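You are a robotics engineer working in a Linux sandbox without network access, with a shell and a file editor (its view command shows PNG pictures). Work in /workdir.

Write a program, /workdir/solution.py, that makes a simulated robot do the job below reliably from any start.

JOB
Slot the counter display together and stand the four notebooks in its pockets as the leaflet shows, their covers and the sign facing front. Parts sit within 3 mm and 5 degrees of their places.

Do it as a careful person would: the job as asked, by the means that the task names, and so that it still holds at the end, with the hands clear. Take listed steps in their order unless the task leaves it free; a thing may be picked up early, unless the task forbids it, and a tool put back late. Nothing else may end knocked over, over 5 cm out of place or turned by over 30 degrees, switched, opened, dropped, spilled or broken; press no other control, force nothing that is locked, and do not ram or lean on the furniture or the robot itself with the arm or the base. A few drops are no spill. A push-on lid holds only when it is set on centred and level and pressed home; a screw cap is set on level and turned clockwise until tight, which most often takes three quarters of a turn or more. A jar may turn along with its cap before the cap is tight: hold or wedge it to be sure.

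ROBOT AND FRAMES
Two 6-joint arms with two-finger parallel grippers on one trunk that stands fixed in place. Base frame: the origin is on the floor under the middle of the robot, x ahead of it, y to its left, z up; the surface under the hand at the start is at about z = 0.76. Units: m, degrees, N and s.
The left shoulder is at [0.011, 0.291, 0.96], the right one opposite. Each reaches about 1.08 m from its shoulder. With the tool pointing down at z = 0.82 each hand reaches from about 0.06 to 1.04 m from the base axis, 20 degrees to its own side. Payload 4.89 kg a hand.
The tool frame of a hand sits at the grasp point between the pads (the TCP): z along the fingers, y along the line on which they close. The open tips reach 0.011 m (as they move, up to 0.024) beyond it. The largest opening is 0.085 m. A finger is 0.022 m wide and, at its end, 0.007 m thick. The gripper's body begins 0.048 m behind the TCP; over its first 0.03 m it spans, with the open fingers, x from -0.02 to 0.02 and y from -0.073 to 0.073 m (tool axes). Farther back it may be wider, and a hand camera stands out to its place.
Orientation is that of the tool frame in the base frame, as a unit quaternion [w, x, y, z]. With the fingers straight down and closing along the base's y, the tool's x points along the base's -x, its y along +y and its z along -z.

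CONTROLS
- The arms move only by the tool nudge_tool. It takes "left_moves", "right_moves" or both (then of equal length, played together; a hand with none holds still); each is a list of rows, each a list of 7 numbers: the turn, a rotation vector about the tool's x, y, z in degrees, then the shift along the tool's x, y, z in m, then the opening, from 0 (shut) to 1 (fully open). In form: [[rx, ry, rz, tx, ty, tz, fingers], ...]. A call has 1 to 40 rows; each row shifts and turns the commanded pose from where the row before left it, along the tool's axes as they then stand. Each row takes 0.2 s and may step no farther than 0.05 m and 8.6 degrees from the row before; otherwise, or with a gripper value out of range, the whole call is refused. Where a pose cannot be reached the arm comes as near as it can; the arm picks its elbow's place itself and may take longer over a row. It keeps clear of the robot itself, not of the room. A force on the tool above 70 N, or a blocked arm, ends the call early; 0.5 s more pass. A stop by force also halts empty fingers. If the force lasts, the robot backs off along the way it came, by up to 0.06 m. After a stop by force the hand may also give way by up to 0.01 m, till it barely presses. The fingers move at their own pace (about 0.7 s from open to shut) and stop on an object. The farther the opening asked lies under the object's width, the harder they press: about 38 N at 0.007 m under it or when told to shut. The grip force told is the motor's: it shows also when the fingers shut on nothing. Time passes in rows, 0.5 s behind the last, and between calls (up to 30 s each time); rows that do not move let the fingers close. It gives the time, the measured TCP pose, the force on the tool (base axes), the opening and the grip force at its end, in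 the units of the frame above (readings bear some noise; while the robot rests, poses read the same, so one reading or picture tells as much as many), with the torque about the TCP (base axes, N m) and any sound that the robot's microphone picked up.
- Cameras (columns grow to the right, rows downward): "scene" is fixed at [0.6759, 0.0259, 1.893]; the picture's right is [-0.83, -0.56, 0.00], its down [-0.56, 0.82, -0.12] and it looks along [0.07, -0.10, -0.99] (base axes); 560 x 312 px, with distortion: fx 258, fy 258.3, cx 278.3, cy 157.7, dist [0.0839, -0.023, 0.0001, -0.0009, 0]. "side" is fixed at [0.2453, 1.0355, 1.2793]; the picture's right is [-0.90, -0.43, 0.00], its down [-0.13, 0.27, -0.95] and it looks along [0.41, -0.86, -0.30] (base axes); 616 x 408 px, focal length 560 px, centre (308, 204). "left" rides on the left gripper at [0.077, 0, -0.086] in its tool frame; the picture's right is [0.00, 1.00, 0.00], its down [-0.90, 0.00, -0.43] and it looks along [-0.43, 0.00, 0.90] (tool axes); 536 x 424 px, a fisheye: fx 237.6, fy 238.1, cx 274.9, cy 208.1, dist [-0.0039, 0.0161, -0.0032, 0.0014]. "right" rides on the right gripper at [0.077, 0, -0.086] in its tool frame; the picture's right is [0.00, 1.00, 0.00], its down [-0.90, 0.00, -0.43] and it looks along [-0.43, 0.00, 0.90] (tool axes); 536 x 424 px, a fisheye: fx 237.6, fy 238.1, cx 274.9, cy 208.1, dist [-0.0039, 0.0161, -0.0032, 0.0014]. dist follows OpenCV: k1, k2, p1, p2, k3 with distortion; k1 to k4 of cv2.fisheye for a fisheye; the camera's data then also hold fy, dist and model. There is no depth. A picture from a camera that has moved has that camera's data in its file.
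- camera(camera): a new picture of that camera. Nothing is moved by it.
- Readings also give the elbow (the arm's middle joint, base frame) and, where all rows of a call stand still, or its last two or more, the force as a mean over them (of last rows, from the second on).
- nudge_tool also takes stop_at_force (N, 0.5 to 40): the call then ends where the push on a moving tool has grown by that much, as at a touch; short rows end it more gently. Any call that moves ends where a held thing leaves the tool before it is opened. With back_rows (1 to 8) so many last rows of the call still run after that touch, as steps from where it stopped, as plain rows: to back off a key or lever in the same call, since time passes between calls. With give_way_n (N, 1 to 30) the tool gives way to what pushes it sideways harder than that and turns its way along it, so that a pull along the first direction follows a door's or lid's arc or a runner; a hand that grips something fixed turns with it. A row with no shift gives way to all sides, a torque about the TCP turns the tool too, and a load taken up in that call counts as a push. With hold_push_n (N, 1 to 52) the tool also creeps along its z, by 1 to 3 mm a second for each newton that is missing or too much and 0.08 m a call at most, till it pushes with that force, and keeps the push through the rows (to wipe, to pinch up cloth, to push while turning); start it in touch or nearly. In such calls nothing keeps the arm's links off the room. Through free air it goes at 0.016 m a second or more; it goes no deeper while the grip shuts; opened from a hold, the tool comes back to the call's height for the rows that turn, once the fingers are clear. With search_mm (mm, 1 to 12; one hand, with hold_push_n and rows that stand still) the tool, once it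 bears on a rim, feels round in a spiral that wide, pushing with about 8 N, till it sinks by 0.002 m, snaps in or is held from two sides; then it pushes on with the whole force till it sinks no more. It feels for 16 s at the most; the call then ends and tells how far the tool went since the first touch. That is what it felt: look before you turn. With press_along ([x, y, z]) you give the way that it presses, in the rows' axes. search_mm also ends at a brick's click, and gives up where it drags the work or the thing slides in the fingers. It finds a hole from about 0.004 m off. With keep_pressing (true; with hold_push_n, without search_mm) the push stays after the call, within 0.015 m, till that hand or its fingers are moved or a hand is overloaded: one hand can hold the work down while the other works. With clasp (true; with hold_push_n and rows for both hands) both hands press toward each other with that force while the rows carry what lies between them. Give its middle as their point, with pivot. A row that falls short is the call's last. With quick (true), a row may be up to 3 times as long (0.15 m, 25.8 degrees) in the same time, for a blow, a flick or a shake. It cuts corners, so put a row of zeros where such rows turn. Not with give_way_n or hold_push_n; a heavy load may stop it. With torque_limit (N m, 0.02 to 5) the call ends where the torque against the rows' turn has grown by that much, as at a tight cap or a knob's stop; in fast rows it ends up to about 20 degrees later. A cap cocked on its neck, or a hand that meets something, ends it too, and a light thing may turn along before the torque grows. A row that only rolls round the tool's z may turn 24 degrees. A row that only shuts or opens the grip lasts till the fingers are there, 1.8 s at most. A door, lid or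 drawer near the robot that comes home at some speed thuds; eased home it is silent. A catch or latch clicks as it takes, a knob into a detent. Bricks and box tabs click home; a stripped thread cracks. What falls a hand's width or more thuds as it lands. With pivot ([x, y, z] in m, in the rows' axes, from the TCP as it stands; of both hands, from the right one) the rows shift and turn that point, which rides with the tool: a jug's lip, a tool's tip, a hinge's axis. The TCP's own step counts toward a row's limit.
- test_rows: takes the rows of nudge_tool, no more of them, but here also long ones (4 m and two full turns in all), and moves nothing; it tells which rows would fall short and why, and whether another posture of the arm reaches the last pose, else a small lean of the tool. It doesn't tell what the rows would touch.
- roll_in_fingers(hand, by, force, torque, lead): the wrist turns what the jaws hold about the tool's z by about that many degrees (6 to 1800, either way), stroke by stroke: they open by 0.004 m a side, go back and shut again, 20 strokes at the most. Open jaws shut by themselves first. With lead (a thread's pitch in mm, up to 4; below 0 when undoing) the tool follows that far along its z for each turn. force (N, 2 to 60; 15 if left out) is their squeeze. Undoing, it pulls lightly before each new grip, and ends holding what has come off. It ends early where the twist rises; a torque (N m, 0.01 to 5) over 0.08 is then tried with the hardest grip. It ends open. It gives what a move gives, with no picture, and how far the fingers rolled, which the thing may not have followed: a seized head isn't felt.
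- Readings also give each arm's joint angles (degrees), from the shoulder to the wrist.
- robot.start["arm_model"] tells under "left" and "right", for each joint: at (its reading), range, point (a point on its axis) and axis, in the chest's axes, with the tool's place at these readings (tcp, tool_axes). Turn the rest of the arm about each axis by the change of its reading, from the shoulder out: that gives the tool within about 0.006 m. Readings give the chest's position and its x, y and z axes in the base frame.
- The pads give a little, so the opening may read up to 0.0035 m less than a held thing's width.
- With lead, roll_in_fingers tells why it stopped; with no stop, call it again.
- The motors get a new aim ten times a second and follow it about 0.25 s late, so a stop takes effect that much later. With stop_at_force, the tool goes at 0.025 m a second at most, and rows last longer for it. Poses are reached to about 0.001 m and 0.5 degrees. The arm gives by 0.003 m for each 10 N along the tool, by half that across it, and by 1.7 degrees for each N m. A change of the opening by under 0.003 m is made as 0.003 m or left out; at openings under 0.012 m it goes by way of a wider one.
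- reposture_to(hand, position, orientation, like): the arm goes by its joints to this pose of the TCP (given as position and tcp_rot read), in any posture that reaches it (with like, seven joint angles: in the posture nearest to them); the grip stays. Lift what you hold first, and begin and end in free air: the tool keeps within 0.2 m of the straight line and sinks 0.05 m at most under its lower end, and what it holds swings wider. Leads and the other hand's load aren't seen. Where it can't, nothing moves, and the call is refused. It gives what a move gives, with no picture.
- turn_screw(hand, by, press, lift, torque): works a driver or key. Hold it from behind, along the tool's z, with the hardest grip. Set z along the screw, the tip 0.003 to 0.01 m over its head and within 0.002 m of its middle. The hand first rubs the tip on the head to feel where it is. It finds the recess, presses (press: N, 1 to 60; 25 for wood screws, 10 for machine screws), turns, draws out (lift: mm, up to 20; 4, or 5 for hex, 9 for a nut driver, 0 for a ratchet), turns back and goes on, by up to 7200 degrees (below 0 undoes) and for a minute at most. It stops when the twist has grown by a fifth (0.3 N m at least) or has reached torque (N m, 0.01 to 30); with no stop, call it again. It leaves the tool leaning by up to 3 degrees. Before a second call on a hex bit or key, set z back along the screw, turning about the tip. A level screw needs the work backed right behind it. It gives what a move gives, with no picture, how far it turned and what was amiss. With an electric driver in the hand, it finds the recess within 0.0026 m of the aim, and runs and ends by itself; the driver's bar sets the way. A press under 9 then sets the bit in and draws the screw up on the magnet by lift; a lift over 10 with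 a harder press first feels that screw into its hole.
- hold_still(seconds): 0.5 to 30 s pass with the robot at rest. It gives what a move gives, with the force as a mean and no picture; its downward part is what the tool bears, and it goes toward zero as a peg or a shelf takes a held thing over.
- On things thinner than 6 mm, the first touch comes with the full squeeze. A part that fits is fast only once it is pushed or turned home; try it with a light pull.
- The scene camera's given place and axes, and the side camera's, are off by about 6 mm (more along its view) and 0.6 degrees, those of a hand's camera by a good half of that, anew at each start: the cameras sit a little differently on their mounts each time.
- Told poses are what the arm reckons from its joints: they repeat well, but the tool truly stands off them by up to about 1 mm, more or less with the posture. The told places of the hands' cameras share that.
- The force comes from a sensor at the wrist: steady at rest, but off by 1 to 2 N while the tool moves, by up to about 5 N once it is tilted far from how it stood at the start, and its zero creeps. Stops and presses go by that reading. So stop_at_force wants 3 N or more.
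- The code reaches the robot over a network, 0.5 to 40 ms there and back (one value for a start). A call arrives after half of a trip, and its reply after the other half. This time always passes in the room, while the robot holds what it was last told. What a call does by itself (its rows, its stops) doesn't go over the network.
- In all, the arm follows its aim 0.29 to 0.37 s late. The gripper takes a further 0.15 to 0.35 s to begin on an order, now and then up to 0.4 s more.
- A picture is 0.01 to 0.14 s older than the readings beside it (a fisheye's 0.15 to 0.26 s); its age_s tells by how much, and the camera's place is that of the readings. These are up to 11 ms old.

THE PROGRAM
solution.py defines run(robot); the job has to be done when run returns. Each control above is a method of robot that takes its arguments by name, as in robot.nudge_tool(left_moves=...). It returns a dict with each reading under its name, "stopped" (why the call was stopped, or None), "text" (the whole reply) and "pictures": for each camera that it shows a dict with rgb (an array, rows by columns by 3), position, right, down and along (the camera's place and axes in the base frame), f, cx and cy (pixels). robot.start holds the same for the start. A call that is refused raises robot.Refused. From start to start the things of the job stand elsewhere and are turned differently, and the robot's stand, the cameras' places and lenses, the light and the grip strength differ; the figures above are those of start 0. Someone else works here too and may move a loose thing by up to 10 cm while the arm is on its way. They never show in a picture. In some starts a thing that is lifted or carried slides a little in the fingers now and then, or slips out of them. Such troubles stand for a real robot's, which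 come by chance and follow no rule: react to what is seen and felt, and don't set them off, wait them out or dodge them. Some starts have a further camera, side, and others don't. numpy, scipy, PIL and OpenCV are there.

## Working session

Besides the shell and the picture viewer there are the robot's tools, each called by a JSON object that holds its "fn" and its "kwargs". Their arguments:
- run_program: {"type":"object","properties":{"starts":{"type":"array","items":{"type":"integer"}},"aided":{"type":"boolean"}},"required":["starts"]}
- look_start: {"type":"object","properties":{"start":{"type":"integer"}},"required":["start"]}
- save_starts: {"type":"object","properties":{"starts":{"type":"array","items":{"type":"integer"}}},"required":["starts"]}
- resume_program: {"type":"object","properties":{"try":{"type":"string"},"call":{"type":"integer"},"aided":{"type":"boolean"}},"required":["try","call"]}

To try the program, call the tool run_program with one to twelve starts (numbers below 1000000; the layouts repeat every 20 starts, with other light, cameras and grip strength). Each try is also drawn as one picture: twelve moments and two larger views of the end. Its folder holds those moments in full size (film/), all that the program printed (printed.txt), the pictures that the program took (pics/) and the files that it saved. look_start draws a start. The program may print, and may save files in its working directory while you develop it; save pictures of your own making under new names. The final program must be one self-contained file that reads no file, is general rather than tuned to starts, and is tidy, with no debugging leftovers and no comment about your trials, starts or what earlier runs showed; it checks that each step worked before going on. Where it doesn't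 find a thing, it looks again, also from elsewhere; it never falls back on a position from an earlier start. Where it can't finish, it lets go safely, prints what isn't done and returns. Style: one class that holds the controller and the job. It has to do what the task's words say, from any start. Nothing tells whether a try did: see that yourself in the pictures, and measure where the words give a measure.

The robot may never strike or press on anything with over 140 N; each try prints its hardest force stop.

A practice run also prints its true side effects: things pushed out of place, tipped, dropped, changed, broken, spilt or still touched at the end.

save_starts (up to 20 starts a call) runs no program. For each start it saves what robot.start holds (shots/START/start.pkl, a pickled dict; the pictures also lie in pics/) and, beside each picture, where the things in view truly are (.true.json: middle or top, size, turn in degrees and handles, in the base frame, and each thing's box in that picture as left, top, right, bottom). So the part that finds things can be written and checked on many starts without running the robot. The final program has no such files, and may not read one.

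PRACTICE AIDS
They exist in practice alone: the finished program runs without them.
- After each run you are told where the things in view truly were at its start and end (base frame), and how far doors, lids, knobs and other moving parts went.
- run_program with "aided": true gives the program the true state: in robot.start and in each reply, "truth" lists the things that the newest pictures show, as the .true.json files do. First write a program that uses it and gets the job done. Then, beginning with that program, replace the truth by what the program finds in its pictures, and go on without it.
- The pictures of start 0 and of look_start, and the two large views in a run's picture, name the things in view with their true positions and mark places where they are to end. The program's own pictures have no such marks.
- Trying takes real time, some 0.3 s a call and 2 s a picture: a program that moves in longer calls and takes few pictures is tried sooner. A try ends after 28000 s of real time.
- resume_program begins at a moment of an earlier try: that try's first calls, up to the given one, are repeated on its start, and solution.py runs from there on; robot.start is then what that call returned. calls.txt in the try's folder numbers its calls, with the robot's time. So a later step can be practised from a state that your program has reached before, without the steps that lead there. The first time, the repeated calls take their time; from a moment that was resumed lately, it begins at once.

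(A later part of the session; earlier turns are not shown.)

```bash
cd /workdir && cat src/d_ctl.py
```

```text
# ---------------------------------------------------------------- the controller and the job

CAMERA_AIM = unit(np.array([-0.3, 0.0, 0.95]))
LEAST_ROOM = 8.4 * MM
FAIR_MATCH = 0.45
GOOD_MATCH = 0.55
DETOUR_COST = 0.6
HAND_OVER_COST = 5
ATTEMPTS = 6
SAG = 0.025
LIFT = 0.11
TIPPED = 78
HEAVIEST_PART = 2.8
IN_PLANE = np.array([1, 0, 1, 0, 1, 0])
AIM_GAINS = np.repeat((0.6, 0.3), 3)
PARKED = {hand: shift(0.45, 0.36 * SIDE[hand], 1.12) @ DOWN for hand in HANDS}
NoWay = LookupError


class DisplayBuilder:
    """Drives both arms and builds the display. A step that fails raises RuntimeError."""

    def __init__(self, robot):
        self.robot = robot
        self.reading = robot.start
        self.troubles = (RuntimeError, NoWay, robot.Refused)
        chest = frame(robot.start["chest position"], np.array(robot.start["chest axes"]).T)
        self.arms = {hand: arm_geometry(robot.start["arm_model"][hand], chest) for hand in HANDS}
        self.aim = {hand: self.tool(hand) for hand in HANDS}
        self.opening = {hand: FULL_GAP for hand in HANDS}
        self.held = {hand: None for hand in HANDS}
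        self.mounts = {hand: Record(pose=np.eye(4), on=None) for hand in HANDS}
        self.cameras = {hand: inverse(self.tool(hand)) @ camera_pose(robot.start["pictures"][hand])
                        for hand in HANDS}
        self.poor_views = []
        self.chance = np.random.default_rng(0)
        self.table = TABLE
        self.bodies = []
        self.build_kit()

    def build_kit(self):
        """The base, the racks, and the parts with their seats in the racks and in the display.

        A seat has the part's pose in it, the height at which the part enters it, the play that
        the part has there, and whether its mouth has to be felt for. A snug seat also has the
        part's corners to press on: one for any hand, or one for the left and one for the right."""
        def body(name, shape, **more):
            return Record(name=name, shape=shape, on=None, pose=np.eye(4), support=0.0, **more)

        def seat(on, pose, mouth, play, narrow=False, corners=()):
            return Record(on=on, pose=pose, mouth=mouth * MM, hover=(mouth + 20) * MM + SAG, play=play,
                          narrow=narrow,
                          corners=[Record(place=shift(x * MM, 0, z * MM), outward=way) for x, z, way in corners])

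        def rack(name, heading, half_width, half_length, height, rows, half_gap):
            made = body(name, rack_shape(half_width, half_length, height, rows, half_gap), heading=heading)
            made.seats = [seat(made, shift(0, y * MM, RACK_FLOOR * MM), height - RACK_FLOOR,
                               spread((1.5, 0.3, 0.2), (1.2, 0.1, 0.2)), narrow=True) for y in rows]
            return made

        def part(name, shape, start, home):
            made = body(name, shape, seat=start, home=home, faces=face_grasps(shape), edges=edge_grasps(shape),
                        middle=frame((shape.low + shape.high) / 2), thickness=2 * shape.high[1],
                        colour=shape.colours[-1], done=False)
            made.on, made.pose = start.on, start.pose
            return made

        self.base = base = body("base", base_shape(), heading=0)
        self.leaflet = body("leaflet", leaflet_shape(), heading=0)
        self.racks = [rack("panel rack", -90, 85, 99, 30, (-75, -25, 25, 75), 2.5),
                      rack("notebook rack", -90, 50, 99, 43, (-75, -25, 25, 75), 4),
                      rack("cheek rack", 0, 33, 64, 26, (-40, 0, 40), 2.5)]
        panel_seats, notebook_seats, cheek_seats = (made.seats for made in self.racks)
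        cheek, across, close = cheek_shape(), turn("z", -90), spread(0.3, (0.7, 0.2, 0.2))
        cheeks = [part(name + " cheek", cheek, start,
                       seat(base, shift(0, y * MM, (BASE_TOP - TAB) * MM), TAB, close, narrow=True,
                            corners=[(14.4, 96, -1)]))
                  for name, start, y in zip(("left", "middle", "right"), cheek_seats[::-1], CHEEK_PLACES)]
        panels = [part(name, panel_shape(name), start,
                       seat(base, shift(CHEEK_SLOTS[name][0] * MM, 0, BASE_TOP * MM) @ across, mouth, close,
                            corners=[(112 * way, PANEL_HEIGHTS[name], way) for way in (-1, 1)]))
                  for name, start, mouth in zip(PANEL_HEIGHTS, panel_seats, (47, 59, 71, 80))]
        notebooks = {colour: part(colour + " notebook", notebook_shape(colour), start,
                                  seat(base, frame(np.array(POCKETS[colour]) * MM) @ across, mouth,
                                       spread((1.5, 1.5, 0.3), (2, 0.3, 1))))
                     for colour, start, mouth in zip(("green", "purple", "red", "orange"), notebook_seats,
                                                     (80, 75, 80, 75))}
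        self.panels, self.notebooks = panels[:3], [notebooks[colour] for colour in POCKETS]
        self.parts = cheeks + self.panels + self.notebooks + panels[3:]

    # ------------------------------------------------------------ readings

    def tool(self, hand):
        axes = Rotation.from_quat(np.roll(self.reading[hand + "_tcp_rot"], -1)).as_matrix()
        return frame(self.reading[hand + "_position"], axes)

    def joints(self, hand):
        return np.array(self.reading[hand + "_joint angles"])[self.arms[hand].used] * DEG

    def gap(self, hand):
        return float(np.clip(self.reading[hand + "_finger_gap"], 0, FULL_GAP))

    def force(self, hand):
        return np.array(self.reading[hand + "_ft_force"])

    def besides(self, part):
        return [body for body in self.bodies if body is not part]

    def holding(self):
        return next((hand for hand in HANDS if self.held[hand]), None)

    def robot_balls(self, hand, tool=None, gap=None):
        """Balls of an arm and its hand, as they stand or with the tool at another pose."""
        arm = self.arms[hand]
        joints = self.joints(hand)[None] if tool is None else solve_joints(arm, tool[None])[0]
        tool = self.tool(hand) if tool is None else tool
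        balls = gripper_balls(round(self.gap(hand), 3) if gap is None else gap)
        return np.concatenate([placed(tool, balls), forward(arm, joints)[1][0]])

    def in_the_way(self, hand, tool, gap):
        """The balls of the robot that may hide things from a hand's camera."""
        own = gripper_balls(round(gap, 3))
        own = placed(tool, own[own[:, 0] < 0.05])
        return np.concatenate([own + (0, 0, 0, MM), self.robot_balls(OTHER[hand]) + (0, 0, 0, 2 * MM)])

    def look(self, hand):
        picture = self.robot.camera(camera=hand)["pictures"][hand]
        return make_view(picture, self.mounts[hand], self.in_the_way(hand, self.tool(hand), self.gap(hand)))

    def imagine(self, hand, tool):
        """The view, without a picture, that an open hand would have from a pose."""
        return Record(lens=self.robot.start["pictures"][hand], told=tool @ self.cameras[hand],
                      mount=self.mounts[hand], slack=np.eye(4), balls=self.in_the_way(hand, tool, FULL_GAP))

    # ------------------------------------------------------------ motion

    def rows(self, hand, poses):
        """Rows that take a hand through poses. Shifts count in tenths of a mm; the rest is carried on."""
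        rows, reached, opening = [], self.aim[hand], min(1.0, self.opening[hand] / FULL_GAP)
        for pose in poses:
            step = to_step(inverse(reached) @ pose)
            step[:3] = step[:3].round(4)
            reached = reached @ to_pose(step)
            rows.append([float(value) for value in (*step[3:] / DEG, *step[:3], opening)])
        return rows

    def follow(self, hand, goal, at_rest):
        """Keep track of the robot's commanded pose, from which rows count, and of the held part."""
        stopped, tool = self.reading["stopped"], self.tool(hand)
        if stopped and "row's line" in stopped:
            way = unit(goal[:3, 3] - self.aim[hand][:3, 3])
            goal = frame(goal[:3, 3] + way * (way @ (tool - goal)[:3, 3]), goal[:3, :3])
        elif stopped:
            goal = tool
        elif at_rest:
            error = to_step(inverse(goal) @ tool)
            goal = goal @ to_pose(error * np.where(np.abs(error) > spread(2, 0.8), 1, AIM_GAINS))
        self.aim[hand] = goal
        if self.held[hand]:
            self.held[hand].part.pose = tool @ self.held[hand].pose

    def send(self, paths, **options):
        """Move each hand through its poses, one row each; give the reason if the robot stopped early."""
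        count = max(map(len, paths.values()))
        for first in range(0, count, 40):
            pieces = {hand: poses[first:first + 40] for hand, poses in paths.items()}
            moves = {hand + "_moves": self.rows(hand, poses) for hand, poses in pieces.items()}
            self.reading = self.robot.nudge_tool(**moves, **options)
            for hand, poses in pieces.items():
                self.follow(hand, poses[-1], first + 40 >= count)
            if self.reading["stopped"]:
                break
        return self.reading["stopped"]

    def lines(self, goals, step=0.02, rest=2, **options):
        """Move each hand straight to its goal."""
        distance, angle = np.max([apart(self.aim[hand], goal) for hand, goal in goals.items()], 0)
        count = int(np.ceil(max(distance / step, angle / 5, 1e-6)))
        shares = np.minimum(1, np.arange(1, count + rest + 1) / count)
        return self.send({hand: [between(self.aim[hand], goal, share) for share in shares]
                          for hand, goal in goals.items()}, **options)

    def line(self, hand, goal, step=0.02, rest=2, **options):
        return self.lines({hand: goal}, step, rest, **options)

    def set_fingers(self, hand, opening):
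        if abs(opening - self.opening[hand]) > MM:
            self.opening[hand] = opening
            self.send({hand: [self.aim[hand]] * 3})

    def clearances(self, hand, joints, gap, other, ignore=None):
        """For each set of joint angles, the distances from an arm to each body, the table, and the
        other arm's balls. A load counts too, with room to sag, unless it is the body to ignore."""
        tools, links = forward(self.arms[hand], joints)
        balls, hold = [placed(tools, gripper_balls(gap)), links], self.held[hand]
        if hold and hold.part is not ignore:
            load, ignore = placed(tools @ hold.pose, plate_balls(hold.part.shape, 2 * MM)), hold.part
            balls += [load, load[:, ::2] - (0, 0, SAG, 0)]
        balls = np.concatenate(balls, 1)
        return np.stack([body_clearance(balls, body) for body in self.besides(ignore)]
                        + [(balls[..., 2] - balls[..., 3]).min(1) - self.table, ball_clearance(balls, other) / 2], 1)

    def route(self, hand, goal, gap):
        """Joint angles of the corners of a free way from where the hand is to the goal.

        The way keeps a margin from everything, which may shrink toward an end that is tight."""
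        arm, other = self.arms[hand], self.robot_balls(OTHER[hand])
        poses = np.array([self.aim[hand], goal])
        ends = solve_joints(arm, poses)[0]
        at_ends = self.clearances(hand, ends, gap, other)
        at_ends -= 0.2 * np.abs(at_ends) + MM

        def free(joints):
            away = cdist(forward(arm, joints)[0][:, :3, 3], poses[:, :3, 3])
            needed = np.minimum(0.02, (at_ends + 0.08 * away[..., None]).min(1))
            return np.all(self.clearances(hand, joints, gap, other) >= needed, 1)

        def free_between(first, last):
            line = np.linspace(first, last, 2 + int(np.linalg.norm((first - last) * LEVERS) / 0.008))
            return free(line[len(line) // 8::4]).all() and free(line).all()

        def samples(count=60, chance=self.chance):
            for size in (0.5, 0.8, 1, 0.3) * 4:
                share = np.clip(chance.uniform(-0.5, 1.5, (count, 1)), 0, 1)
                tools = forward(arm, ends[0] + share * (ends[1] - ends[0]))[0]
                ways = chance.normal((-0.04, 0, 0.1), (0.1, 0.14, 0.07), (count, 3))
                tools[:, :3, 3] += size * ways * (chance.random((count, 3)) < (0.5, 0.5, 0.9))
                turns = size * chance.normal(0, 0.3, (count, 3)) * (chance.random((count, 1)) < 0.3)
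                joints, ease = solve_joints(arm, tools @ to_pose(np.c_[0 * turns, turns]))
                yield from joints[(ease > 8) & free(joints)]

        way = list(ends) if free_between(*ends) else find_way(*ends, samples(), free_between)
        if way is None:
            raise NoWay(f"the {hand} hand finds no free way")
        return way

    def travel(self, hand, goal, opening=None, **options):
        """Move round obstacles to a pose, slowing at the corners.

        The fingers open on the way, but they close only at its end."""
        opening = self.opening[hand] if opening is None else opening
        pace = 0.025 if self.held[hand] else 0.036
        for _ in range(3):
            distance, angle = apart(self.aim[hand], goal)
            if distance < 0.5 * MM and angle < 0.2:
                break
            corners = self.route(hand, goal, round(max(self.gap(hand), opening), 3))
            poses = []
            for first, last in zip(corners, corners[1:]):
                fine = forward(self.arms[hand], np.linspace(first, last, 9))[0]
                distance, angle = np.max(list(map(apart, fine[:-1], fine[1:])), 0) * 8
                count = int(max(distance / pace, angle / 6)) + 4
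                speeds = np.minimum(3, np.minimum(np.arange(count) + 0.5, count - 0.5 - np.arange(count)))
                shares = np.cumsum(speeds)[:, None] / speeds.sum()
                poses += list(forward(self.arms[hand], first + shares * (last - first))[0])
            self.opening[hand] = max(opening, self.opening[hand])
            stopped = self.send({hand: poses + [goal] * 3}, **options)
            self.check_hold(hand)
            if stopped:
                raise RuntimeError(f"the {hand} hand was stopped on its way: {stopped}")
        if apart(self.aim[hand], goal)[0] > 5 * MM:
            raise NoWay(f"the {hand} hand does not reach its goal")
        self.set_fingers(hand, opening)

    def park(self, hand):
        """Take a hand aside; if it is boxed in, the other one makes room first."""
        try:
            self.travel(hand, PARKED[hand])
        except NoWay:
            self.travel(OTHER[hand], PARKED[OTHER[hand]])
            self.travel(hand, PARKED[hand])

    def bears_on(self, hand, width):
        """Whether the shut fingers stand as far apart as a thing of that width keeps them."""
        return abs(self.gap(hand) - width) < (2.5 if width < 0.01 else 4.5) * MM

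    def check_hold(self, hand):
        hold = self.held[hand]
        if hold and self.gap(hand) < hold.width and not self.bears_on(hand, hold.width):
            self.held[hand] = None
            self.bodies = self.besides(hold.part)
< truncated lines 284-345 >
...                points[pick], poses).mean(1) for view in views)
        trials = []
        count, yaws = (10, around(28, 4)) if body is self.leaflet else (3, around(60, 12))
        for _ in range(count):
            centre = spots[rough.argmax()]
            rough = np.where(np.linalg.norm(spots - centre, axis=1) < 0.08, -1, rough)
            for yaw in yaws:
                relocate(body, shift(*centre, self.table) @ turn("z", body.heading + yaw), self.bodies)
                steps = lattice(around(0.048, 0.008), around(0.048, 0.008), [0], [0], [0], [0])
                trials.append((search(views, body, self.bodies, steps, coarse=True), body.pose))
        results = []
        for _, pose in sorted(trials, key=lambda trial: -trial[0])[:5]:
            relocate(body, pose, self.bodies)
            self.shuffle(views, body, 0.012, 9, coarse=True)
            results.append((self.shuffle(views, body, 0.004, 3), body.pose))
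        score, pose = max(results, key=lambda result: result[0])
        relocate(body, pose, self.bodies)
        return score

    def shuffle(self, views, body, reach, angle, coarse=False):
        """Search about the present place of a thing that stands on the table."""
        steps = lattice(around(reach, reach / 3), around(reach, reach / 3), [0], [0], [0],
                        around(angle, angle / 3) * DEG)
        return search(views, body, self.bodies, steps, coarse=coarse)

    def freedoms(self, body):
        """How far a thing on the table, and each part in it, may be from where it is expected."""
        heading = np.arctan2(body.pose[1, 0], body.pose[0, 0]) / DEG
        level = shift(*body.pose[:2, 3], self.table) @ turn("z", heading)
        return ([(body, spread((5, 5, 1), (0.15, 0.15, 3)), level)]
                + [(part, part.seat.play, part.seat.pose) for part in family(body, self.bodies)[1:]])

    def match(self, views, members):
        return agreement(views, members, self.bodies, STILL).mean()

    def fit(self, views, holder, free, reaches):
        """Fit a holder and its parts to the edges; a part that does not fit may be leaning."""
        members = family(holder, self.bodies)
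        refine(views, members, self.bodies, free, reaches)
        doubtful = [part for part in members[1:] if part.support < 0.5 and part.shape.high[2] > 0.1]
        for part in doubtful:
            part.pose = holder.pose @ part.seat.pose
            search(views, part, self.bodies, leans(3 * part.seat.play[3] / DEG), shift(z=0.01))
        if doubtful:
            refine(views, members, self.bodies, free, reaches)

    def locate(self, views, body):
        """Bring the place of the base or a rack up to date; tell whether the views show it."""
        members = family(body, self.bodies)
        before = [member.pose for member in members]
        for effort in range(3):
            if effort == 1:
                self.shuffle(views, body, 0.012, 6, coarse=True)
            elif effort == 2:
                self.find(views, body, near=body.pose[:3, 3])
            self.shuffle(views, body, 0.003, 0.9)
            self.fit(views, body, self.freedoms(body), (3, 2, 1.5, 1.5))
            if self.match(views, members) > GOOD_MATCH:
                return True
            for member, pose in zip(members, before):
                member.pose = pose
        return False

    def survey(self):
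        """Find the base and the racks from above, from further places if need be."""
        for hand in HANDS:
            start = self.aim[hand]
            self.line(hand, frame(np.r_[start[:2, 3], max(1.15, start[2, 3])], start[:3, :3]), 0.03, 0)
        missing = [self.base] + self.racks
        for x, y, lean in ((0.58, 0.24, -10), (0.65, 0.4, 0), (0.5, 0.15, -20)):
            for hand in HANDS:
                self.line(hand, shift(x, y * SIDE[hand], 1.15) @ turn("y", lean) @ DOWN, 0.03, 4)
            views = [self.look(hand) for hand in HANDS]
            for body in list(missing):
                members = family(body, self.parts)
                self.bodies += members
                if self.find(views, body) > FAIR_MATCH:
                    missing = [other for other in missing if other is not body]
                else:
                    del self.bodies[-len(members):]
            if not missing:
                return views
        raise RuntimeError("not found: " + ", ".join(body.name for body in missing))

    def calibrate(self, hand):
        """Work out how the camera sits on the hand from several views of the base."""
        base, mount, views = self.base, self.mounts[hand], []
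        side = SIDE[hand]
        for yaw, lean, tilt in ((0, 0, 0), (0, -35, 0), (-70 * side, -10, 0), (-20 * side, 0, -30 * side),
                                (0, 10, 20 * side), (60 * side, 0, 0)):
            wish = turn("z", yaw) @ turn("y", lean) @ turn("x", tilt) @ DOWN
            views.append(self.look_at(hand, carry(base.pose, (0, 0, BASE_TOP * MM)), wish, 0.22))
        self.shuffle(views, base, 0.009, 2, coarse=True)
        level = frame(np.r_[base.pose[:2, 3], TABLE], base.pose[:3, :3])
        free = [(mount, spread(4, 0.4), np.eye(4)), (base, spread((10, 10, 2), (0.1, 0.1, 2)), level)]
        refine(views, [base], self.bodies, free, (8, 6, 4, 3))
        free += [(view, spread(0.3, 0.05), np.eye(4)) for view in views]
        refine(views, [base], self.bodies, free, (2, 1.5, 1.5))
        if base.support < 0.5:
            mount.pose = np.eye(4)
            self.find(views[-1:], base, near=base.pose[:3, 3])
            raise RuntimeError(f"the {hand} camera does not see the base clearly")
        self.table = base.pose[2, 3]
        self.park(hand)
        return views

    def fit_stray(self, views, part, play, reaches=(3, 2, 1.5, 1.5), scales=()):
        """Fit a part that is in no seat to the edges, after searches at the scales; give its match."""
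        for scale in scales:
            search(views, part, self.bodies, jitter(self.chance, scale * play, 300), part.middle, scale > 0.3)
        refine(views, [part], self.bodies, [(part, play, part.pose)], reaches)
        return self.match(views, [part])

    def likelihood(self, views, part):
        """How well a fallen part matches the views, covers what has its colour, and rests on something."""
        others, skin = self.besides(part), part.shape.skin[::1 + len(part.shape.skin) // 200, 0]
        balls = placed(part.pose, plate_balls(part.shape, 0))
        rest = min([balls[:, 2].min() - self.table] + [body_clearance(balls, body) for body in others])
        return (self.match(views, [part]) - 15 * np.clip(abs(rest) - 3 * MM, 0, 0.02) - 120 * crossing(part, others)
                + 0.3 * evidence(views, part, others, carry(part.pose, skin)).mean())

    def shows(self, views, part):
        return agreement(views, [part], self.bodies, STILL).min() > FAIR_MATCH and part.support > FAIR_MATCH

    def rockings(self, views, part, pose, axis):
        """The poses that match best when a plate is rocked about one of its axes and moved across it."""
        steps, results = np.zeros((221, 6)), []
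        steps[:, [1, 2 if axis == "x" else 0]] = lattice(around(0.032, 0.004), around(0.024, 0.004))
        for angle in around(72, 6):
            part.pose = pose @ part.middle @ turn(axis, angle) @ inverse(part.middle)
            results.append((search(views, part, self.bodies, steps, part.middle, coarse=True), part.pose))
        return [pose for _, pose in sorted(results, key=lambda result: -result[0])[:3]]

    def spot_under(self, part):
        return np.r_[(part.pose @ part.middle)[:2, 3], self.table]

    def hunt(self, views, part, spot):
        """Search near a spot for a fallen part, which may lie in any way.

        Tells whether it shows, and gives the spot where it is or is likeliest to be."""
        before, results, self.bodies = part.pose, [], self.besides(part)
        candidates = [*likely_poses(views, part, self.bodies, spot), *outlined_poses(views, part, spot)]
        self.bodies.append(part)

        def consider(pose, play, scales, favour=0.0):
            part.pose = pose
            self.fit_stray(views, part, play, scales=scales)
            score = self.likelihood(views, part) + 0.25 * self.shows(views, part) + favour
            results.append(Record(score=score, pose=part.pose, play=play))
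            results.sort(key=lambda result: -result.score)

        for pose, play in candidates:
            consider(pose, play, (1, 0.7, 0.5, 0.3), 0.03 * (play is FLAT_PLAY))
        fall = carry(before, part.shape.skin[:, 0])[:, 2].min() - self.table
        consider(shift(z=-fall) @ before, FREE_PLAY, (3, 2, 1, 0.5, 0.3))
        for seat in (part.seat, part.home):
            consider(seat.on.pose @ seat.pose, FREE_PLAY, (0.5, 0.3))
            part.pose = seat.on.pose @ seat.pose @ shift(z=0.04)
            search(views, part, self.bodies, slides(28, 40, 4, 32, 4), part.middle, coarse=True)
            consider(part.pose, FREE_PLAY, (0.5, 0.3))
            consider(seat.on.pose @ seat.pose, 2 * seat.play, (), 0.07)
        leaning = [result.pose for result in results if result.play is FREE_PLAY]
        for axis in "xz" if results[0].score < 1.25 else "":
            for pose in self.rockings(views, part, leaning[0], axis):
                consider(pose, FREE_PLAY, (0.5, 0.3))
        best, flipped = results[0], []
        for flip in (np.eye(4), turn("x", 180), turn("y", 180), turn("z", 180)):
            part.pose = best.pose @ part.middle @ flip @ inverse(part.middle)
            score = self.fit_stray(views, part, best.play, (4, 3, 2, 1.5)) + print_match(views, part, self.bodies)
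            flipped.append((score - apart(before, part.pose)[1] / 9000, part.pose))
        part.pose, part.play = max(flipped, key=lambda result: result[0])[1], best.play
        self.fit_stray(views, part, part.play, (1.5,))
        likelihood, lead = self.likelihood(views, part), self.spot_under(part)
        if self.shows(views, part) and likelihood > 0.25:
            return True, lead
        part.pose, self.bodies = before, self.besides(part)
        return False, lead if likelihood > 0.45 else spot

    def sight(self, views, part):
        """Bring the place of a part that is in no seat up to date; tell whether the views show it."""
        before, play = part.pose, np.maximum(part.play, spread(1, 0.3))
        for scales in ((), (1, 0.7, 0.5, 0.3), (3, 2, 1.5, 1, 0.7, 0.5, 0.3)):
            match = self.fit_stray(views, part, play, (4, 3, 2, 1.5), scales)
            sunk = self.table - carry(part.pose, part.shape.skin[:, 0])[:, 2].min()
            if match > GOOD_MATCH and part.support > 0.5 and sunk < 3.5 * MM:
                return True
            part.pose = before
        return False

    # ------------------------------------------------------------ choosing a grasp

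    def stand_off(self, part, grasp):
        """The tool pose, in the part's frame, from which the open fingers slide onto it."""
        skin = carry(inverse(grasp), part.shape.skin[:, 0])
        depth = 0.024 - skin[np.abs(skin[:, 0]) < 0.016, 2].min(initial=0.024)
        return grasp @ shift(z=-depth - 0.012)

    def sweep(self, part, pose, grasp, rise):
        """Tool poses on the way onto a part at a pose, and up with it."""
        tool, stand_off = pose @ grasp, pose @ self.stand_off(part, grasp)
        return np.array([between(tool, stand_off, share) for share in (0, 0.25, 0.5, 1)]
                        + [shift(z=rise * share) @ tool for share in (0.3, 0.6, 1)])

    def choose_grasp(self, part, grasps, places, hands=HANDS, beside=NOWHERE, fits=None):
        """The hand and the grasp that serve best at all places, each a pose of the part and a rise.

        beside has balls, in the part's frame, that the hand has to keep off; fits is a further test."""
        poses, gap = grasps.poses, grasps.opening
        stations = [station for pose, rise in places for station in (pose, shift(z=rise) @ pose)]
        from_above = np.all([(pose @ poses)[:, 2, 2] < 0.05 for pose, _ in places], 0)
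        costs = []
        for hand in hands if len(poses) else ():
            solved = [solve_joints(self.arms[hand], station @ poses) for station in stations]
            ease = np.min([ease for _, ease in solved], 0)
            roll = np.max([np.abs(joints[:, 5]) for joints, _ in solved], 0)
            cost = grasps.costs + np.maximum(0, 35 - ease) / 25 + 0.03 * roll ** 2
            cost += 0.2 * (SIDE[hand] * (stations[0][1, 3] - stations[-1][1, 3]) < 0)
            costs += list(np.where((ease > 10) & from_above, cost, np.inf))
        order = np.argsort(costs)[:np.isfinite(costs).sum()]
        best = Record(cost=np.inf, hand=None)
        for first in range(0, len(order), 100):
            batch = order[first:first + 100]
            if costs[batch[0]] > best.cost:
                break
            local = placed(poses[batch % len(poses)], gripper_balls(gap))
            room = np.full(len(batch), 8 * MM)
            for pose, _ in places:
                balls = np.concatenate([carry(pose, local[..., :3]), local[..., 3:]], -1)
                room = np.minimum(room, (balls[..., 2] - balls[..., 3]).min(1) - self.table)
                for body in self.besides(part):
                    if np.linalg.norm(body.pose[:2, 3] - pose[:2, 3]) < 0.45:
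                        room = np.minimum(room, body_clearance(balls, body, 8 * MM))
            free = room > 3 * MM
            if free.any():
                room[free] = np.minimum(room[free], ball_clearance(local[free], beside, 0.016) / 2)
            for index, least in zip(batch, room):
                if least > 3 * MM and costs[index] + 60 * (8 * MM - least) < best.cost:
                    hand, grasp = hands[index // len(poses)], poses[index % len(poses)]
                    tools = np.concatenate([self.sweep(part, pose, grasp, rise) for pose, rise in places])
                    joints, ease = solve_joints(self.arms[hand], tools)
                    least = min(least, self.clearances(hand, joints, gap, NOWHERE, part).min())
                    cost = costs[index] + 60 * (8 * MM - least)
                    if least > 3 * MM and ease.min() > 10 and cost < best.cost and (not fits or fits(hand, grasp)):
                        best = Record(cost=cost, hand=hand, grasp=grasp, kind=grasps, final=False)
        return best

    def plan_grasp(self, part, seat, pose=None, **limits):
        """The hand and the grasp that serve best where the part is and, if any does, in the seat too."""
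        start = (part.pose if pose is None else pose, part.seat.hover if part.on else LIFT)
        plan = self.choose_grasp(part, part.faces, [start, (seat.on.pose @ seat.pose, seat.hover)], **limits)
        if plan.hand:
            plan.final = True
        else:
            plan = self.choose_grasp(part, part.faces, [start], **limits)
            plan.cost += HAND_OVER_COST
        return plan
```

```bash
cd /workdir && sed -n 282,348p src/d_ctl.py
```

```text
            self.held[hand] = None
            self.bodies = self.besides(hold.part)
            raise RuntimeError(f"the {hold.part.name} left the fingers")

    # ------------------------------------------------------------ looking

    def viewpoints(self, hand, target, cost, others):
        """Free tool poses whose camera looks at the target, the cheapest first.

        cost is given the tool poses, the directions from the target to the camera, and the
        camera's distances. Places near a view that has just proved poor come late."""
        yaw, lean, side, distance = lattice(around(120, 15), np.arange(-60, 31, 10), around(45, 15),
                                            (0.19, 0.23, 0.28, 0.34)).T
        axes = Rotation.from_euler("ZYX", np.c_[yaw, lean, side], degrees=True).as_matrix()
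        tools = np.tile(np.eye(4), (len(axes), 1, 1))
        tools[:, :3, :3] = axes @ DOWN[:3, :3]
        outward = -tools[:, :3, :3] @ CAMERA_AIM
        eyes = target + outward * distance[:, None]
        tools[:, :3, 3] = eyes - tools[:, :3, :3] @ self.cameras[hand][:3, 3]
        joints, ease = solve_joints(self.arms[hand], tools)
        costs = (cost(tools, outward, distance) + np.maximum(0, 30 - ease) / 60
                 + np.maximum(0, 65 * DEG - joints[:, 3]))
        for view in self.poor_views:
            costs += np.linalg.norm(eyes - view.told[:3, 3], axis=1) < 0.08
        for index in np.argsort(costs):
            if ease[index] > 15 and self.clearances(hand, joints[index][None], FULL_GAP, others).min() > 0.025:
                yield tools[index]

    def go_to_first(self, hand, poses):
        """Go, with open fingers, to the first of the poses that the hand finds a way to."""
        for pose in islice(poses, 6):
            try:
                return self.travel(hand, pose, FULL_GAP)
            except NoWay:
                continue
        raise NoWay(f"the {hand} hand finds no place to look from")

    def look_at(self, hand, target, wish, distance):
        """Take a picture of a point, with the tool turned about as wished."""
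        def cost(tools, _, distances):
            return turned(tools, wish) + 4 * np.abs(distances - distance)

        self.go_to_first(hand, self.viewpoints(hand, target, cost, self.robot_balls(OTHER[hand])))
        return self.look(hand)

    def find(self, views, body, near=None):
        """Search the table for the base or a rack with its parts; give how well it matches."""
        members = family(body, self.bodies)
        others = [other for other in self.bodies if all(other is not member for member in members)]
        spots = lattice(np.arange(0.45, 1.11, 0.015), np.arange(-0.7, 0.71, 0.015))
        if near is not None:
            spots = spots[np.linalg.norm(spots - near[:2], axis=1) < 0.2]
        for other in others:
            probes = np.insert(spots, 2, TABLE + 4 * MM, 1)
            local = carry(inverse(other.pose), probes)
            spots = spots[np.min([solid_distance(block, local) for block in other.shape.solids], 0) > 0.015]
        points = np.concatenate([carry(inverse(body.pose) @ m.pose, m.shape.skin[:, 0]) for m in members])
        colours = np.concatenate([m.shape.colours for m in members])
        pick = np.nonzero(~np.isin(colours, ("white", "any")) & (points[:, 2] > 10 * MM))[0]
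        pick = np.random.default_rng(0).permutation(pick)[:120]
        poses = np.tile(turn("z", body.heading), (len(spots), 1, 1))
        poses[:, :3, 3] = np.insert(spots, 2, TABLE, 1)
        rough = sum(look_up(view, view.tints, [view.names.index(c) for c in colours[pick]],
                            points[pick], poses).mean(1) for view in views)
        trials = []
        count, yaws = (10, around(28, 4)) if body is self.leaflet else (3, around(60, 12))
        for _ in range(count):
```

```bash
cd /workdir && sed -n 1,400p src/e_job.py
```

```text
    def plan_detour(self, part):
        """A move within the part's rack that makes the part easier to take, if one is worth it."""
        best = Record(cost=self.plan_grasp(part, part.home).cost - DETOUR_COST, mover=None)
        if best.cost < 0 or part.on is self.base:
            return best
        neighbours = family(part.on, self.bodies)[1:]
        free = [seat for seat in part.on.seats if all(other.seat is not seat for other in neighbours)]
        for mover in neighbours if free else ():
            cost = self.plan_grasp(mover, free[0]).cost
            before = mover.seat, mover.pose
            mover.seat, mover.pose = free[0], part.on.pose @ free[0].pose
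            cost += self.plan_grasp(part, part.home).cost
            mover.seat, mover.pose = before
            if cost < best.cost:
                best = Record(cost=cost, mover=mover, seat=free[0])
        return best

    # ------------------------------------------------------------ taking a part

    def post_watch(self, hand, seat):
        """Bring the other hand to where it sees the held part's face as the part enters the seat.

        A tall part is watched from further off and more squarely."""
        hold, goal, watcher = self.held[hand], seat.on.pose @ seat.pose, OTHER[hand]
        tools = self.sweep(hold.part, goal, inverse(hold.pose), seat.hover)[[0, 3, 6]]
        others = np.concatenate([self.robot_balls(hand, tool) for tool in tools])
        extra = max(0.0, 1.5 * hold.part.shape.high[2] - 0.23)

        def cost(tools, outward, distances):
            return (2 * np.abs(outward[:, 2] - 0.55 + 2 * extra) + 4 * np.abs(distances - 0.23 - extra)
                    + 3 * np.maximum(0, 0.7 - np.abs(outward @ goal[:3, 1])) + 0.3 * turned(tools, DOWN))

        target = goal[:3, 3] + UP * (seat.mouth + 0.01 + extra)
        tools = list(islice(self.viewpoints(watcher, target, cost, others), 60))
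        costs = [vagueness(self.imagine(watcher, tool), hold.part, self.bodies) * (1 + rank / 120)
                 for rank, tool in enumerate(tools)]
        self.go_to_first(watcher, (tools[index] for index in np.argsort(costs)))

    def approach(self, part, seat):
        """Bring a hand before the part, following the part if it has been moved; give the plan."""
        for _ in range(5):
            plan = self.plan_grasp(part, seat)
            if not plan.hand:
                raise RuntimeError(f"no hand can take the {part.name}")
            hand, planned = plan.hand, part.pose
            tool = planned @ plan.grasp
            self.park(OTHER[hand])
            view = self.look_at(hand, tool[:3, 3] - 0.03 * UP, tool, 0.28)
            if not self.locate([view], part.on):
                self.seek(hand, part.on)
            if apart(planned, part.pose)[0] > 0.012:
                continue
            planned, above = part.pose, self.aim[hand]
            self.come_before(part, plan)
            if self.locate([self.look(hand)], part.on) and apart(planned, part.pose)[0] < 5 * MM:
                return plan
            self.travel(hand, above, stop_at_force=12)
        raise RuntimeError(f"the {part.name} is not where the hand can take it")

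    def come_before(self, part, plan):
        self.set_fingers(plan.hand, plan.kind.opening)
        self.travel(plan.hand, part.pose @ self.stand_off(part, plan.grasp), stop_at_force=12)

    def seek(self, hand, body):
        """Look for the base or a rack from higher up and from other sides."""
        for yaw, lean in ((0, 0), (-40 * SIDE[hand], -20), (30 * SIDE[hand], -30)):
            view = self.look_at(hand, body.pose[:3, 3], turn("z", yaw) @ turn("y", lean) @ DOWN, 0.34)
            if self.locate([view], body):
                return
        raise RuntimeError(f"the {body.name} is not to be found")

    def grip(self, part, plan):
        """Slide the open fingers onto the part before them and shut them."""
        hand, kind = plan.hand, plan.kind
        stand_off, tool = part.pose @ self.stand_off(part, plan.grasp), part.pose @ plan.grasp
        self.line(hand, stand_off, 0.006)
        part.on, unloaded = None, self.force(hand)
        blocked = self.line(hand, tool, 0.005, stop_at_force=6)
        if not blocked:
            if kind.sink:
                self.line(hand, tool @ shift(z=kind.sink), MM, stop_at_force=3)
            self.set_fingers(hand, 0.0)
        if blocked or not self.bears_on(hand, kind.width):
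            self.set_fingers(hand, kind.opening)
            self.line(hand, stand_off, 0.01)
            raise RuntimeError(f"the fingers missed the {part.name}")
        grasp = inverse(part.pose) @ self.tool(hand) if kind.sink else plan.grasp
        self.held[hand] = Record(part=part, grasp=grasp, pose=inverse(grasp), width=kind.width,
                                 final=plan.final, unloaded=unloaded)

    def lift(self, hand, rise, **options):
        self.line(hand, shift(z=rise) @ self.aim[hand], 0.004, **options)
        self.check_hold(hand)

    def pick(self, part, seat):
        """Take a part from its seat and lift it clear."""
        plan = self.approach(part, seat)
        self.grip(part, plan)
        self.lift(plan.hand, part.seat.hover)

    # ------------------------------------------------------------ setting a part

    def measure_hold(self, hand, seat):
        """Measure, with both cameras, how the held part stands to what it is to be set in.

        The part can only have slid in its own plane; across it the fit takes up the cameras' errors."""
        hold, holder = self.held[hand], seat.on
        part = hold.part
        views = own, watching = self.look(hand), self.look(OTHER[hand])
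        self.check_hold(hand)
        if self.match(views, family(holder, self.bodies)) < FAIR_MATCH and not self.locate(views, holder):
            self.seek(OTHER[hand], holder)
            raise RuntimeError(f"the {holder.name} is not where it was")
        start = self.tool(hand) @ inverse(hold.grasp) @ to_pose(to_step(hold.grasp @ hold.pose) * IN_PLANE)
        pivot, results = frame(inverse(hold.pose)[:3, 3]), []
        for searches in SLIDES:
            part.pose = start
            for steps in searches:
                search(views, part, self.bodies, steps, pivot, coarse=True)
            free = self.freedoms(holder) + [(part, spread((5, 0.5, 5), (0.3, 4, 0.3)), part.pose),
                                            (watching, spread(1.5, 0.3), np.eye(4))]
            refine(views, family(holder, self.bodies) + [part], self.bodies, free, (4, 3, 2, 1.5, 1.5))
            colours, edges = agreement([watching], [part], self.bodies, STILL)[:, 0]
            if part.support > 0.52 - 0.02 * len(self.poor_views) and edges > 0.33:
                results.append((part.support + colours + edges - 0.02 * len(searches), part.pose))
            if results and searches:
                break
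        if not results:
            part.pose = start
            self.poor_views.append(watching)
            raise RuntimeError(f"the {part.name} does not show in the fingers")
        part.pose = max(results, key=lambda result: result[0])[1]
        hold.pose = inverse(self.tool(hand)) @ part.pose

    def check_grasp(self, hand, seat):
        """A part that has turned in the fingers may have to be taken anew."""
        hold = self.held[hand]
        if apart(hold.grasp, inverse(hold.pose))[1] > 6:
            way = self.sweep(hold.part, seat.on.pose @ seat.pose, inverse(hold.pose), seat.hover)
            if self.strain(hand, way, hold.part, round(hold.width + LEAST_ROOM, 3)) == np.inf:
                hold.final = False
                raise RuntimeError(f"the {hold.part.name} has turned in the fingers")

    def offset(self, part, seat, height=0.0):
        """How far the ends of the part's foot are from their places: along, across and in height."""
        foot = np.outer((-1, 1), (part.shape.high[0], 0, 0))
        goal = seat.on.pose @ seat.pose @ shift(z=height)
        return np.abs(carry(inverse(goal) @ part.pose, foot) - foot).max(0)

    def height(self, part, seat):
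        return (inverse(seat.on.pose @ seat.pose) @ part.pose)[2, 3]

    def over(self, hand, seat, height, aside=(0, 0)):
        """The tool pose that has the held part at a height over its seat."""
        return seat.on.pose @ seat.pose @ shift(*aside, height) @ inverse(self.held[hand].pose)

    def align(self, hand, seat):
        """Bring the held part just over the mouth of its seat."""
        part, height = self.held[hand].part, seat.mouth + 3 * MM
        for _ in range(6):
            self.measure_hold(hand, seat)
            self.check_grasp(hand, seat)
            off = self.offset(part, seat, height)
            if np.all(off < (1.5 * MM, 1.0 * MM, 2.5 * MM)):
                return
            if np.hypot(*off[:2]) > 8 * MM:
                self.travel(hand, self.over(hand, seat, seat.hover))
            else:
                self.line(hand, self.over(hand, seat, height), 0.005, stop_at_force=6)
        if np.any(off > 3 * MM):
            raise RuntimeError(f"the {part.name} does not come over its place")

    def lower(self, hand, seat, level, force):
        """Let the held part down to a level in its seat, or till it bears that force."""
        part, start = self.held[hand].part, self.aim[hand]
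        height = self.height(part, seat)
        levels = [height]
        while levels[-1] > level or len(levels) < 2:
            careful = levels[-1] > seat.mouth - 4 * MM or levels[-1] < 3 * MM
            levels.append(levels[-1] - (1 if careful else 2.5) * MM)
        self.send({hand: [shift(z=step - height) @ start for step in levels[1:]]}, stop_at_force=force)
        self.check_hold(hand)

    def enter(self, hand, seat):
        """Bring the held part's foot into the mouth of its seat, feeling for it if need be."""
        part = self.held[hand].part
        self.lower(hand, seat, seat.mouth - 8 * MM, 4)
        if seat.narrow and self.height(part, seat) > seat.mouth - 2.5 * MM:
            down = [float(value) for value in -self.aim[hand][2, :3]]
            self.send({hand: [self.aim[hand]] * 2}, hold_push_n=10, search_mm=2.5, press_along=down)
            self.check_hold(hand)
        return self.height(part, seat) < seat.mouth - 2.5 * MM

    def sway_down(self, hand, seat):
        """Sway the held panel lengthwise as its slots come onto the cheeks, to catch one that leans."""
        part = self.held[hand].part
        rise = (CHEEK_SLOTS[part.name][1] + 1.5) * MM - self.height(part, seat)
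        start, along = shift(z=rise) @ self.aim[hand], part.pose[:3, 0]
        if not self.line(hand, start, 0.0025, 0, stop_at_force=13):
            way = [frame(MM * (2.2 * np.sin(row * np.pi / 4) * along - 0.2 * row * UP)) @ start
                   for row in range(1, 25)]
            self.send({hand: way}, stop_at_force=13)

    def push_in(self, hand, seat):
        """Push the held part into a snug seat; tell whether it would stand there by itself."""
        part = self.held[hand].part
        if part.name in ("low panel", "medium panel"):
            self.sway_down(hand, seat)
        self.lower(hand, seat, -2 * MM, 13)
        return self.height(part, seat) < seat.mouth - 8 * MM

    def get_past(self, hand, seat):
        """Step round the top of a wall that the held part has landed on."""
        part = self.held[hand].part
        landed = self.height(part, seat)
        for aside in np.array([(2.5, 0), (-2.5, 0), (0, 1.5), (0, -1.5)]) * MM:
            self.line(hand, self.over(hand, seat, landed + 7 * MM, aside), 0.003, stop_at_force=6)
            self.lower(hand, seat, landed - 11 * MM, 4)
            if self.height(part, seat) < landed - 8 * MM:
                return True
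        return False

    def let_down(self, hand, seat):
        """Let the held part down onto the floor of a loose seat, in its middle."""
        part = self.held[hand].part
        for _ in range(3):
            self.lower(hand, seat, -8 * MM, 4)
            height = self.height(part, seat)
            if height < 6 * MM:
                if not seat.narrow and self.offset(part, seat)[:2].max() > 1.3 * MM:
                    self.line(hand, self.over(hand, seat, height + 0.3 * MM), MM, stop_at_force=4)
                return True
            if seat.narrow or not self.get_past(hand, seat):
                break
        return False

    def raise_to(self, hand, seat, height):
        """Lift the held part straight up over its seat; tell whether something holds it back."""
        rise = max(0.0, height - self.height(self.held[hand].part, seat))
        return self.line(hand, shift(z=rise) @ self.aim[hand], 0.003, stop_at_force=4)

    def insert(self, hand, seat):
        """Bring the held part into a seat; where that fails, lift it clear again."""
        part, sink = self.held[hand].part, self.push_in if seat.corners else self.let_down
        self.travel(hand, self.over(hand, seat, seat.hover))
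        self.post_watch(hand, seat)
        try:
            for _ in range(3):
                self.align(hand, seat)
                if self.enter(hand, seat) and sink(hand, seat):
                    return
                if self.raise_to(hand, seat, seat.mouth + 6 * MM) and seat.corners:
                    return
            raise RuntimeError(f"the {part.name} does not go into the {seat.on.name}")
        except self.troubles:
            if self.held[hand]:
                self.raise_to(hand, seat, seat.hover)
            raise

    def let_go(self, hand):
        hold = self.held[hand]
        self.held[hand] = None
        self.set_fingers(hand, min(FULL_GAP, hold.width + LEAST_ROOM))
        away = self.aim[hand] @ inverse(hold.grasp) @ self.stand_off(hold.part, hold.grasp)
        if all(self.line(hand, away @ shift(z=-0.01), 0.005, 3, stop_at_force=force) for force in (4, 4, 8)):
            raise RuntimeError(f"the fingers do not come off the {hold.part.name}")

    def release(self, hand, seat):
        part = self.held[hand].part
        part.on, part.seat = seat.on, seat
        self.let_go(hand)

    def pressing_way(self, hand, part, corner, rise):
        """Free tool poses that bring the shut finger tips before, over and onto a part's corner.

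        The hand leans only in the part's plane, so that it does not push the part over;
        an upright hand bears on the top edge beside the corner."""
        place = part.seat.on.pose @ part.seat.pose @ corner.place
        upright = frame(axes=inverse(part.seat.pose)[:3, :3])
        options = lattice((0, 12, 20, 28, 34, 40), (0, -3, -5), around(90, 30))
        tools = np.array([place @ shift(y=across * MM) @ turn("y", lean * corner.outward)
                          @ shift(x=(0.04 * lean if lean else -20) * corner.outward * MM) @ upright
                          @ turn("z", -yaw * SIDE[hand]) @ DOWN @ shift(z=-finger_tip(0))
                          for lean, across, yaw in options])
        ways = np.array([shift(z=rise) @ tools @ shift(z=-0.03), shift(z=rise) @ tools, tools])
        joints, ease = solve_joints(self.arms[hand], np.concatenate(ways))
        room = self.clearances(hand, joints, 0.0, self.robot_balls(OTHER[hand]), part).min(1)
        room = np.where(ease > 15, room, 0).reshape(3, -1).min(0)
        if room.max() < 3 * MM:
            raise NoWay(f"the {hand} hand cannot press on the {part.name}")
        costs = np.abs(options - (12, 0, 10)) @ (1, 1, 0.1) + 8 * np.maximum(0, 7 - room / MM)
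        return ways[:, np.where(room < 3 * MM, np.inf, costs).argmin()]

    def press(self, tools, push):
        """Aim off the tool poses by a push; give how far over its pose each hand comes to bear."""
        goals = {hand: frame(push) @ tool for hand, tool in tools.items()}
        if not self.lines(goals, 0.003, stop_at_force=40):
            self.aim.update(goals)
        return np.array([(inverse(tools[hand]) @ self.tool(hand))[2, 3] / tools[hand][2, 2]
                         for hand in HANDS if hand in tools])

    def bear_down(self, tools):
        """Press ever harder till the hands are at their poses; tell whether they bear about there.

        Leaning cheeks wedge a panel with one end high; a push toward that end sets them upright."""
        aside = 0.0
        for depth in (0.009, 0.012, 0.015, 0.019):
            heights = self.press(tools, aside * self.base.pose[:3, 1] - depth * UP)
            if heights.max() < MM:
                break
            aside = np.clip(aside + heights[0] - heights[-1], -3 * MM, 3 * MM)
        return heights.min() > -5 * MM and heights.mean() < 2.5 * MM

    def press_home(self, part, first="left"):
        """Press a part straight down, a panel at both ends at once; tell whether it stands on the base."""
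        rise, before, over, tools = max(0.0, self.height(part, part.seat)) + 0.018, {}, {}, {}
        corners = dict(zip(HANDS if len(part.seat.corners) == 2 else [first], part.seat.corners))
        for hand in sorted(corners, key=lambda hand: hand != first):
            before[hand], over[hand], tools[hand] = self.pressing_way(hand, part, corners[hand], rise)
            self.set_fingers(hand, 0.0)
            self.travel(hand, before[hand])
        home = not self.lines(over, 0.005, stop_at_force=5) and self.bear_down(tools)
        self.lines(over, 0.005, 0)
        self.lines(before, 0.01)
        part.pose = part.seat.on.pose @ part.seat.pose
        return home

    def seated(self, views, part):
        """Whether the views show the part in its seat; where they show it at all, it is fitted to them."""
        seat, holder = part.seat, part.seat.on
        part.pose = holder.pose @ seat.pose
        search(views, part, self.bodies, leans(7), shift(z=0.01))
        free = [entry for entry in self.freedoms(holder) if entry[0] is not part]
        free.append((part, spread((2, 2, 1), (3, 1, 2)), seat.pose))
        free += [(view, spread(1.5, 0.3), np.eye(4)) for view in views[1:]]
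        self.fit(views, holder, free, (4, 3, 2, 1.5))
        if part.support > 0.5:
            return self.rests_in(part, seat)
        part.pose = holder.pose @ seat.pose
        return False

    def unseated(self, hand, parts):
        """Those of the parts of one holder that none of several views shows in their seats."""
        holder, views = parts[0].seat.on, []
        self.park(OTHER[hand])
        for yaw in (-35, 10, -65):
            target = np.mean([(holder.pose @ part.seat.pose @ part.middle)[:3, 3] for part in parts], 0)
            wish = turn("z", yaw * SIDE[hand]) @ turn("y", -25) @ DOWN
            views.append(self.look_at(hand, target + 0.02 * UP, wish, max(0.28, 1.5 * parts[0].shape.high[2])))
            if self.locate(views[-1:], holder):
                parts = [part for part in parts if not self.seated(views[-1:], part)]
            if not parts:
                break
            self.poor_views.append(views[-1])
        return [part for part in parts if not self.seated(views, part)]

    def straighten(self, part):
        """Draw the top of a part that leans in a wide seat back over its foot; tell whether that was done."""
        top, front = carry(part.pose, (0, 0, part.shape.high[2])), -part.pose[:3, 1] * (1, 1, 0)
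        step = front * (front @ (part.pose[:3, 3] - top))
        if part.seat.narrow or np.linalg.norm(step) < 4 * MM or self.offset(part, part.seat).max() > 4 * MM:
            return False
        plan = self.plan_drag(part, step, [(top + aside * MM * front, 2 * MM, aside / 10) for aside in range(0, 13, 2)])
        if plan:
            self.drag(plan)
            part.pose = part.seat.on.pose @ part.seat.pose
        return bool(plan)

    def stand_up(self, hand, parts):
        """Set upright those of the parts that lean in their seats; give those that are not in place then."""
        for tries_left in (2, 1, 0):
            astray = self.unseated(hand, parts)
            if not (tries_left and [part for part in parts if self.straighten(part)]):
                return astray

    # ------------------------------------------------------------ taking up a fallen part

    def look_round(self, spot):
        """Pictures of a spot on the table from four sides; what stands near it is measured anew."""
        views = []
        for hand, yaw, lean in (("right", 0, 15), ("right", 80, -15), ("left", -80, -15), ("left", 0, -25)):
            self.park(OTHER[hand])
            views.append(self.look_at(hand, spot + 0.05 * UP, turn("z", yaw) @ turn("y", lean) @ DOWN, 0.34))
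        for holder in [self.base] + self.racks:
            if np.linalg.norm(holder.pose[:3, 3] - spot) < 0.3:
                self.locate(views, holder)
        return views

    def trace(self, part):
        """Find a part that has left the fingers: first near where it was last, then further off."""
        self.bodies = self.besides(part)
        for hand in HANDS:
            if self.aim[hand][2, 3] < self.table + 0.26:
                self.line(hand, shift(z=0.08) @ self.aim[hand], 0.008, stop_at_force=8)
        for spot in self.spot_under(part) + [(0, 0, 0), (-0.15, 0, 0), (0.05, -0.2, 0), (0.05, 0.2, 0)]:
            found, lead = self.hunt(self.look_round(spot), part, spot)
            if np.linalg.norm(lead - spot) > 0.1:
                found, _ = self.hunt(self.look_round(lead), part, lead)
            if found:
```

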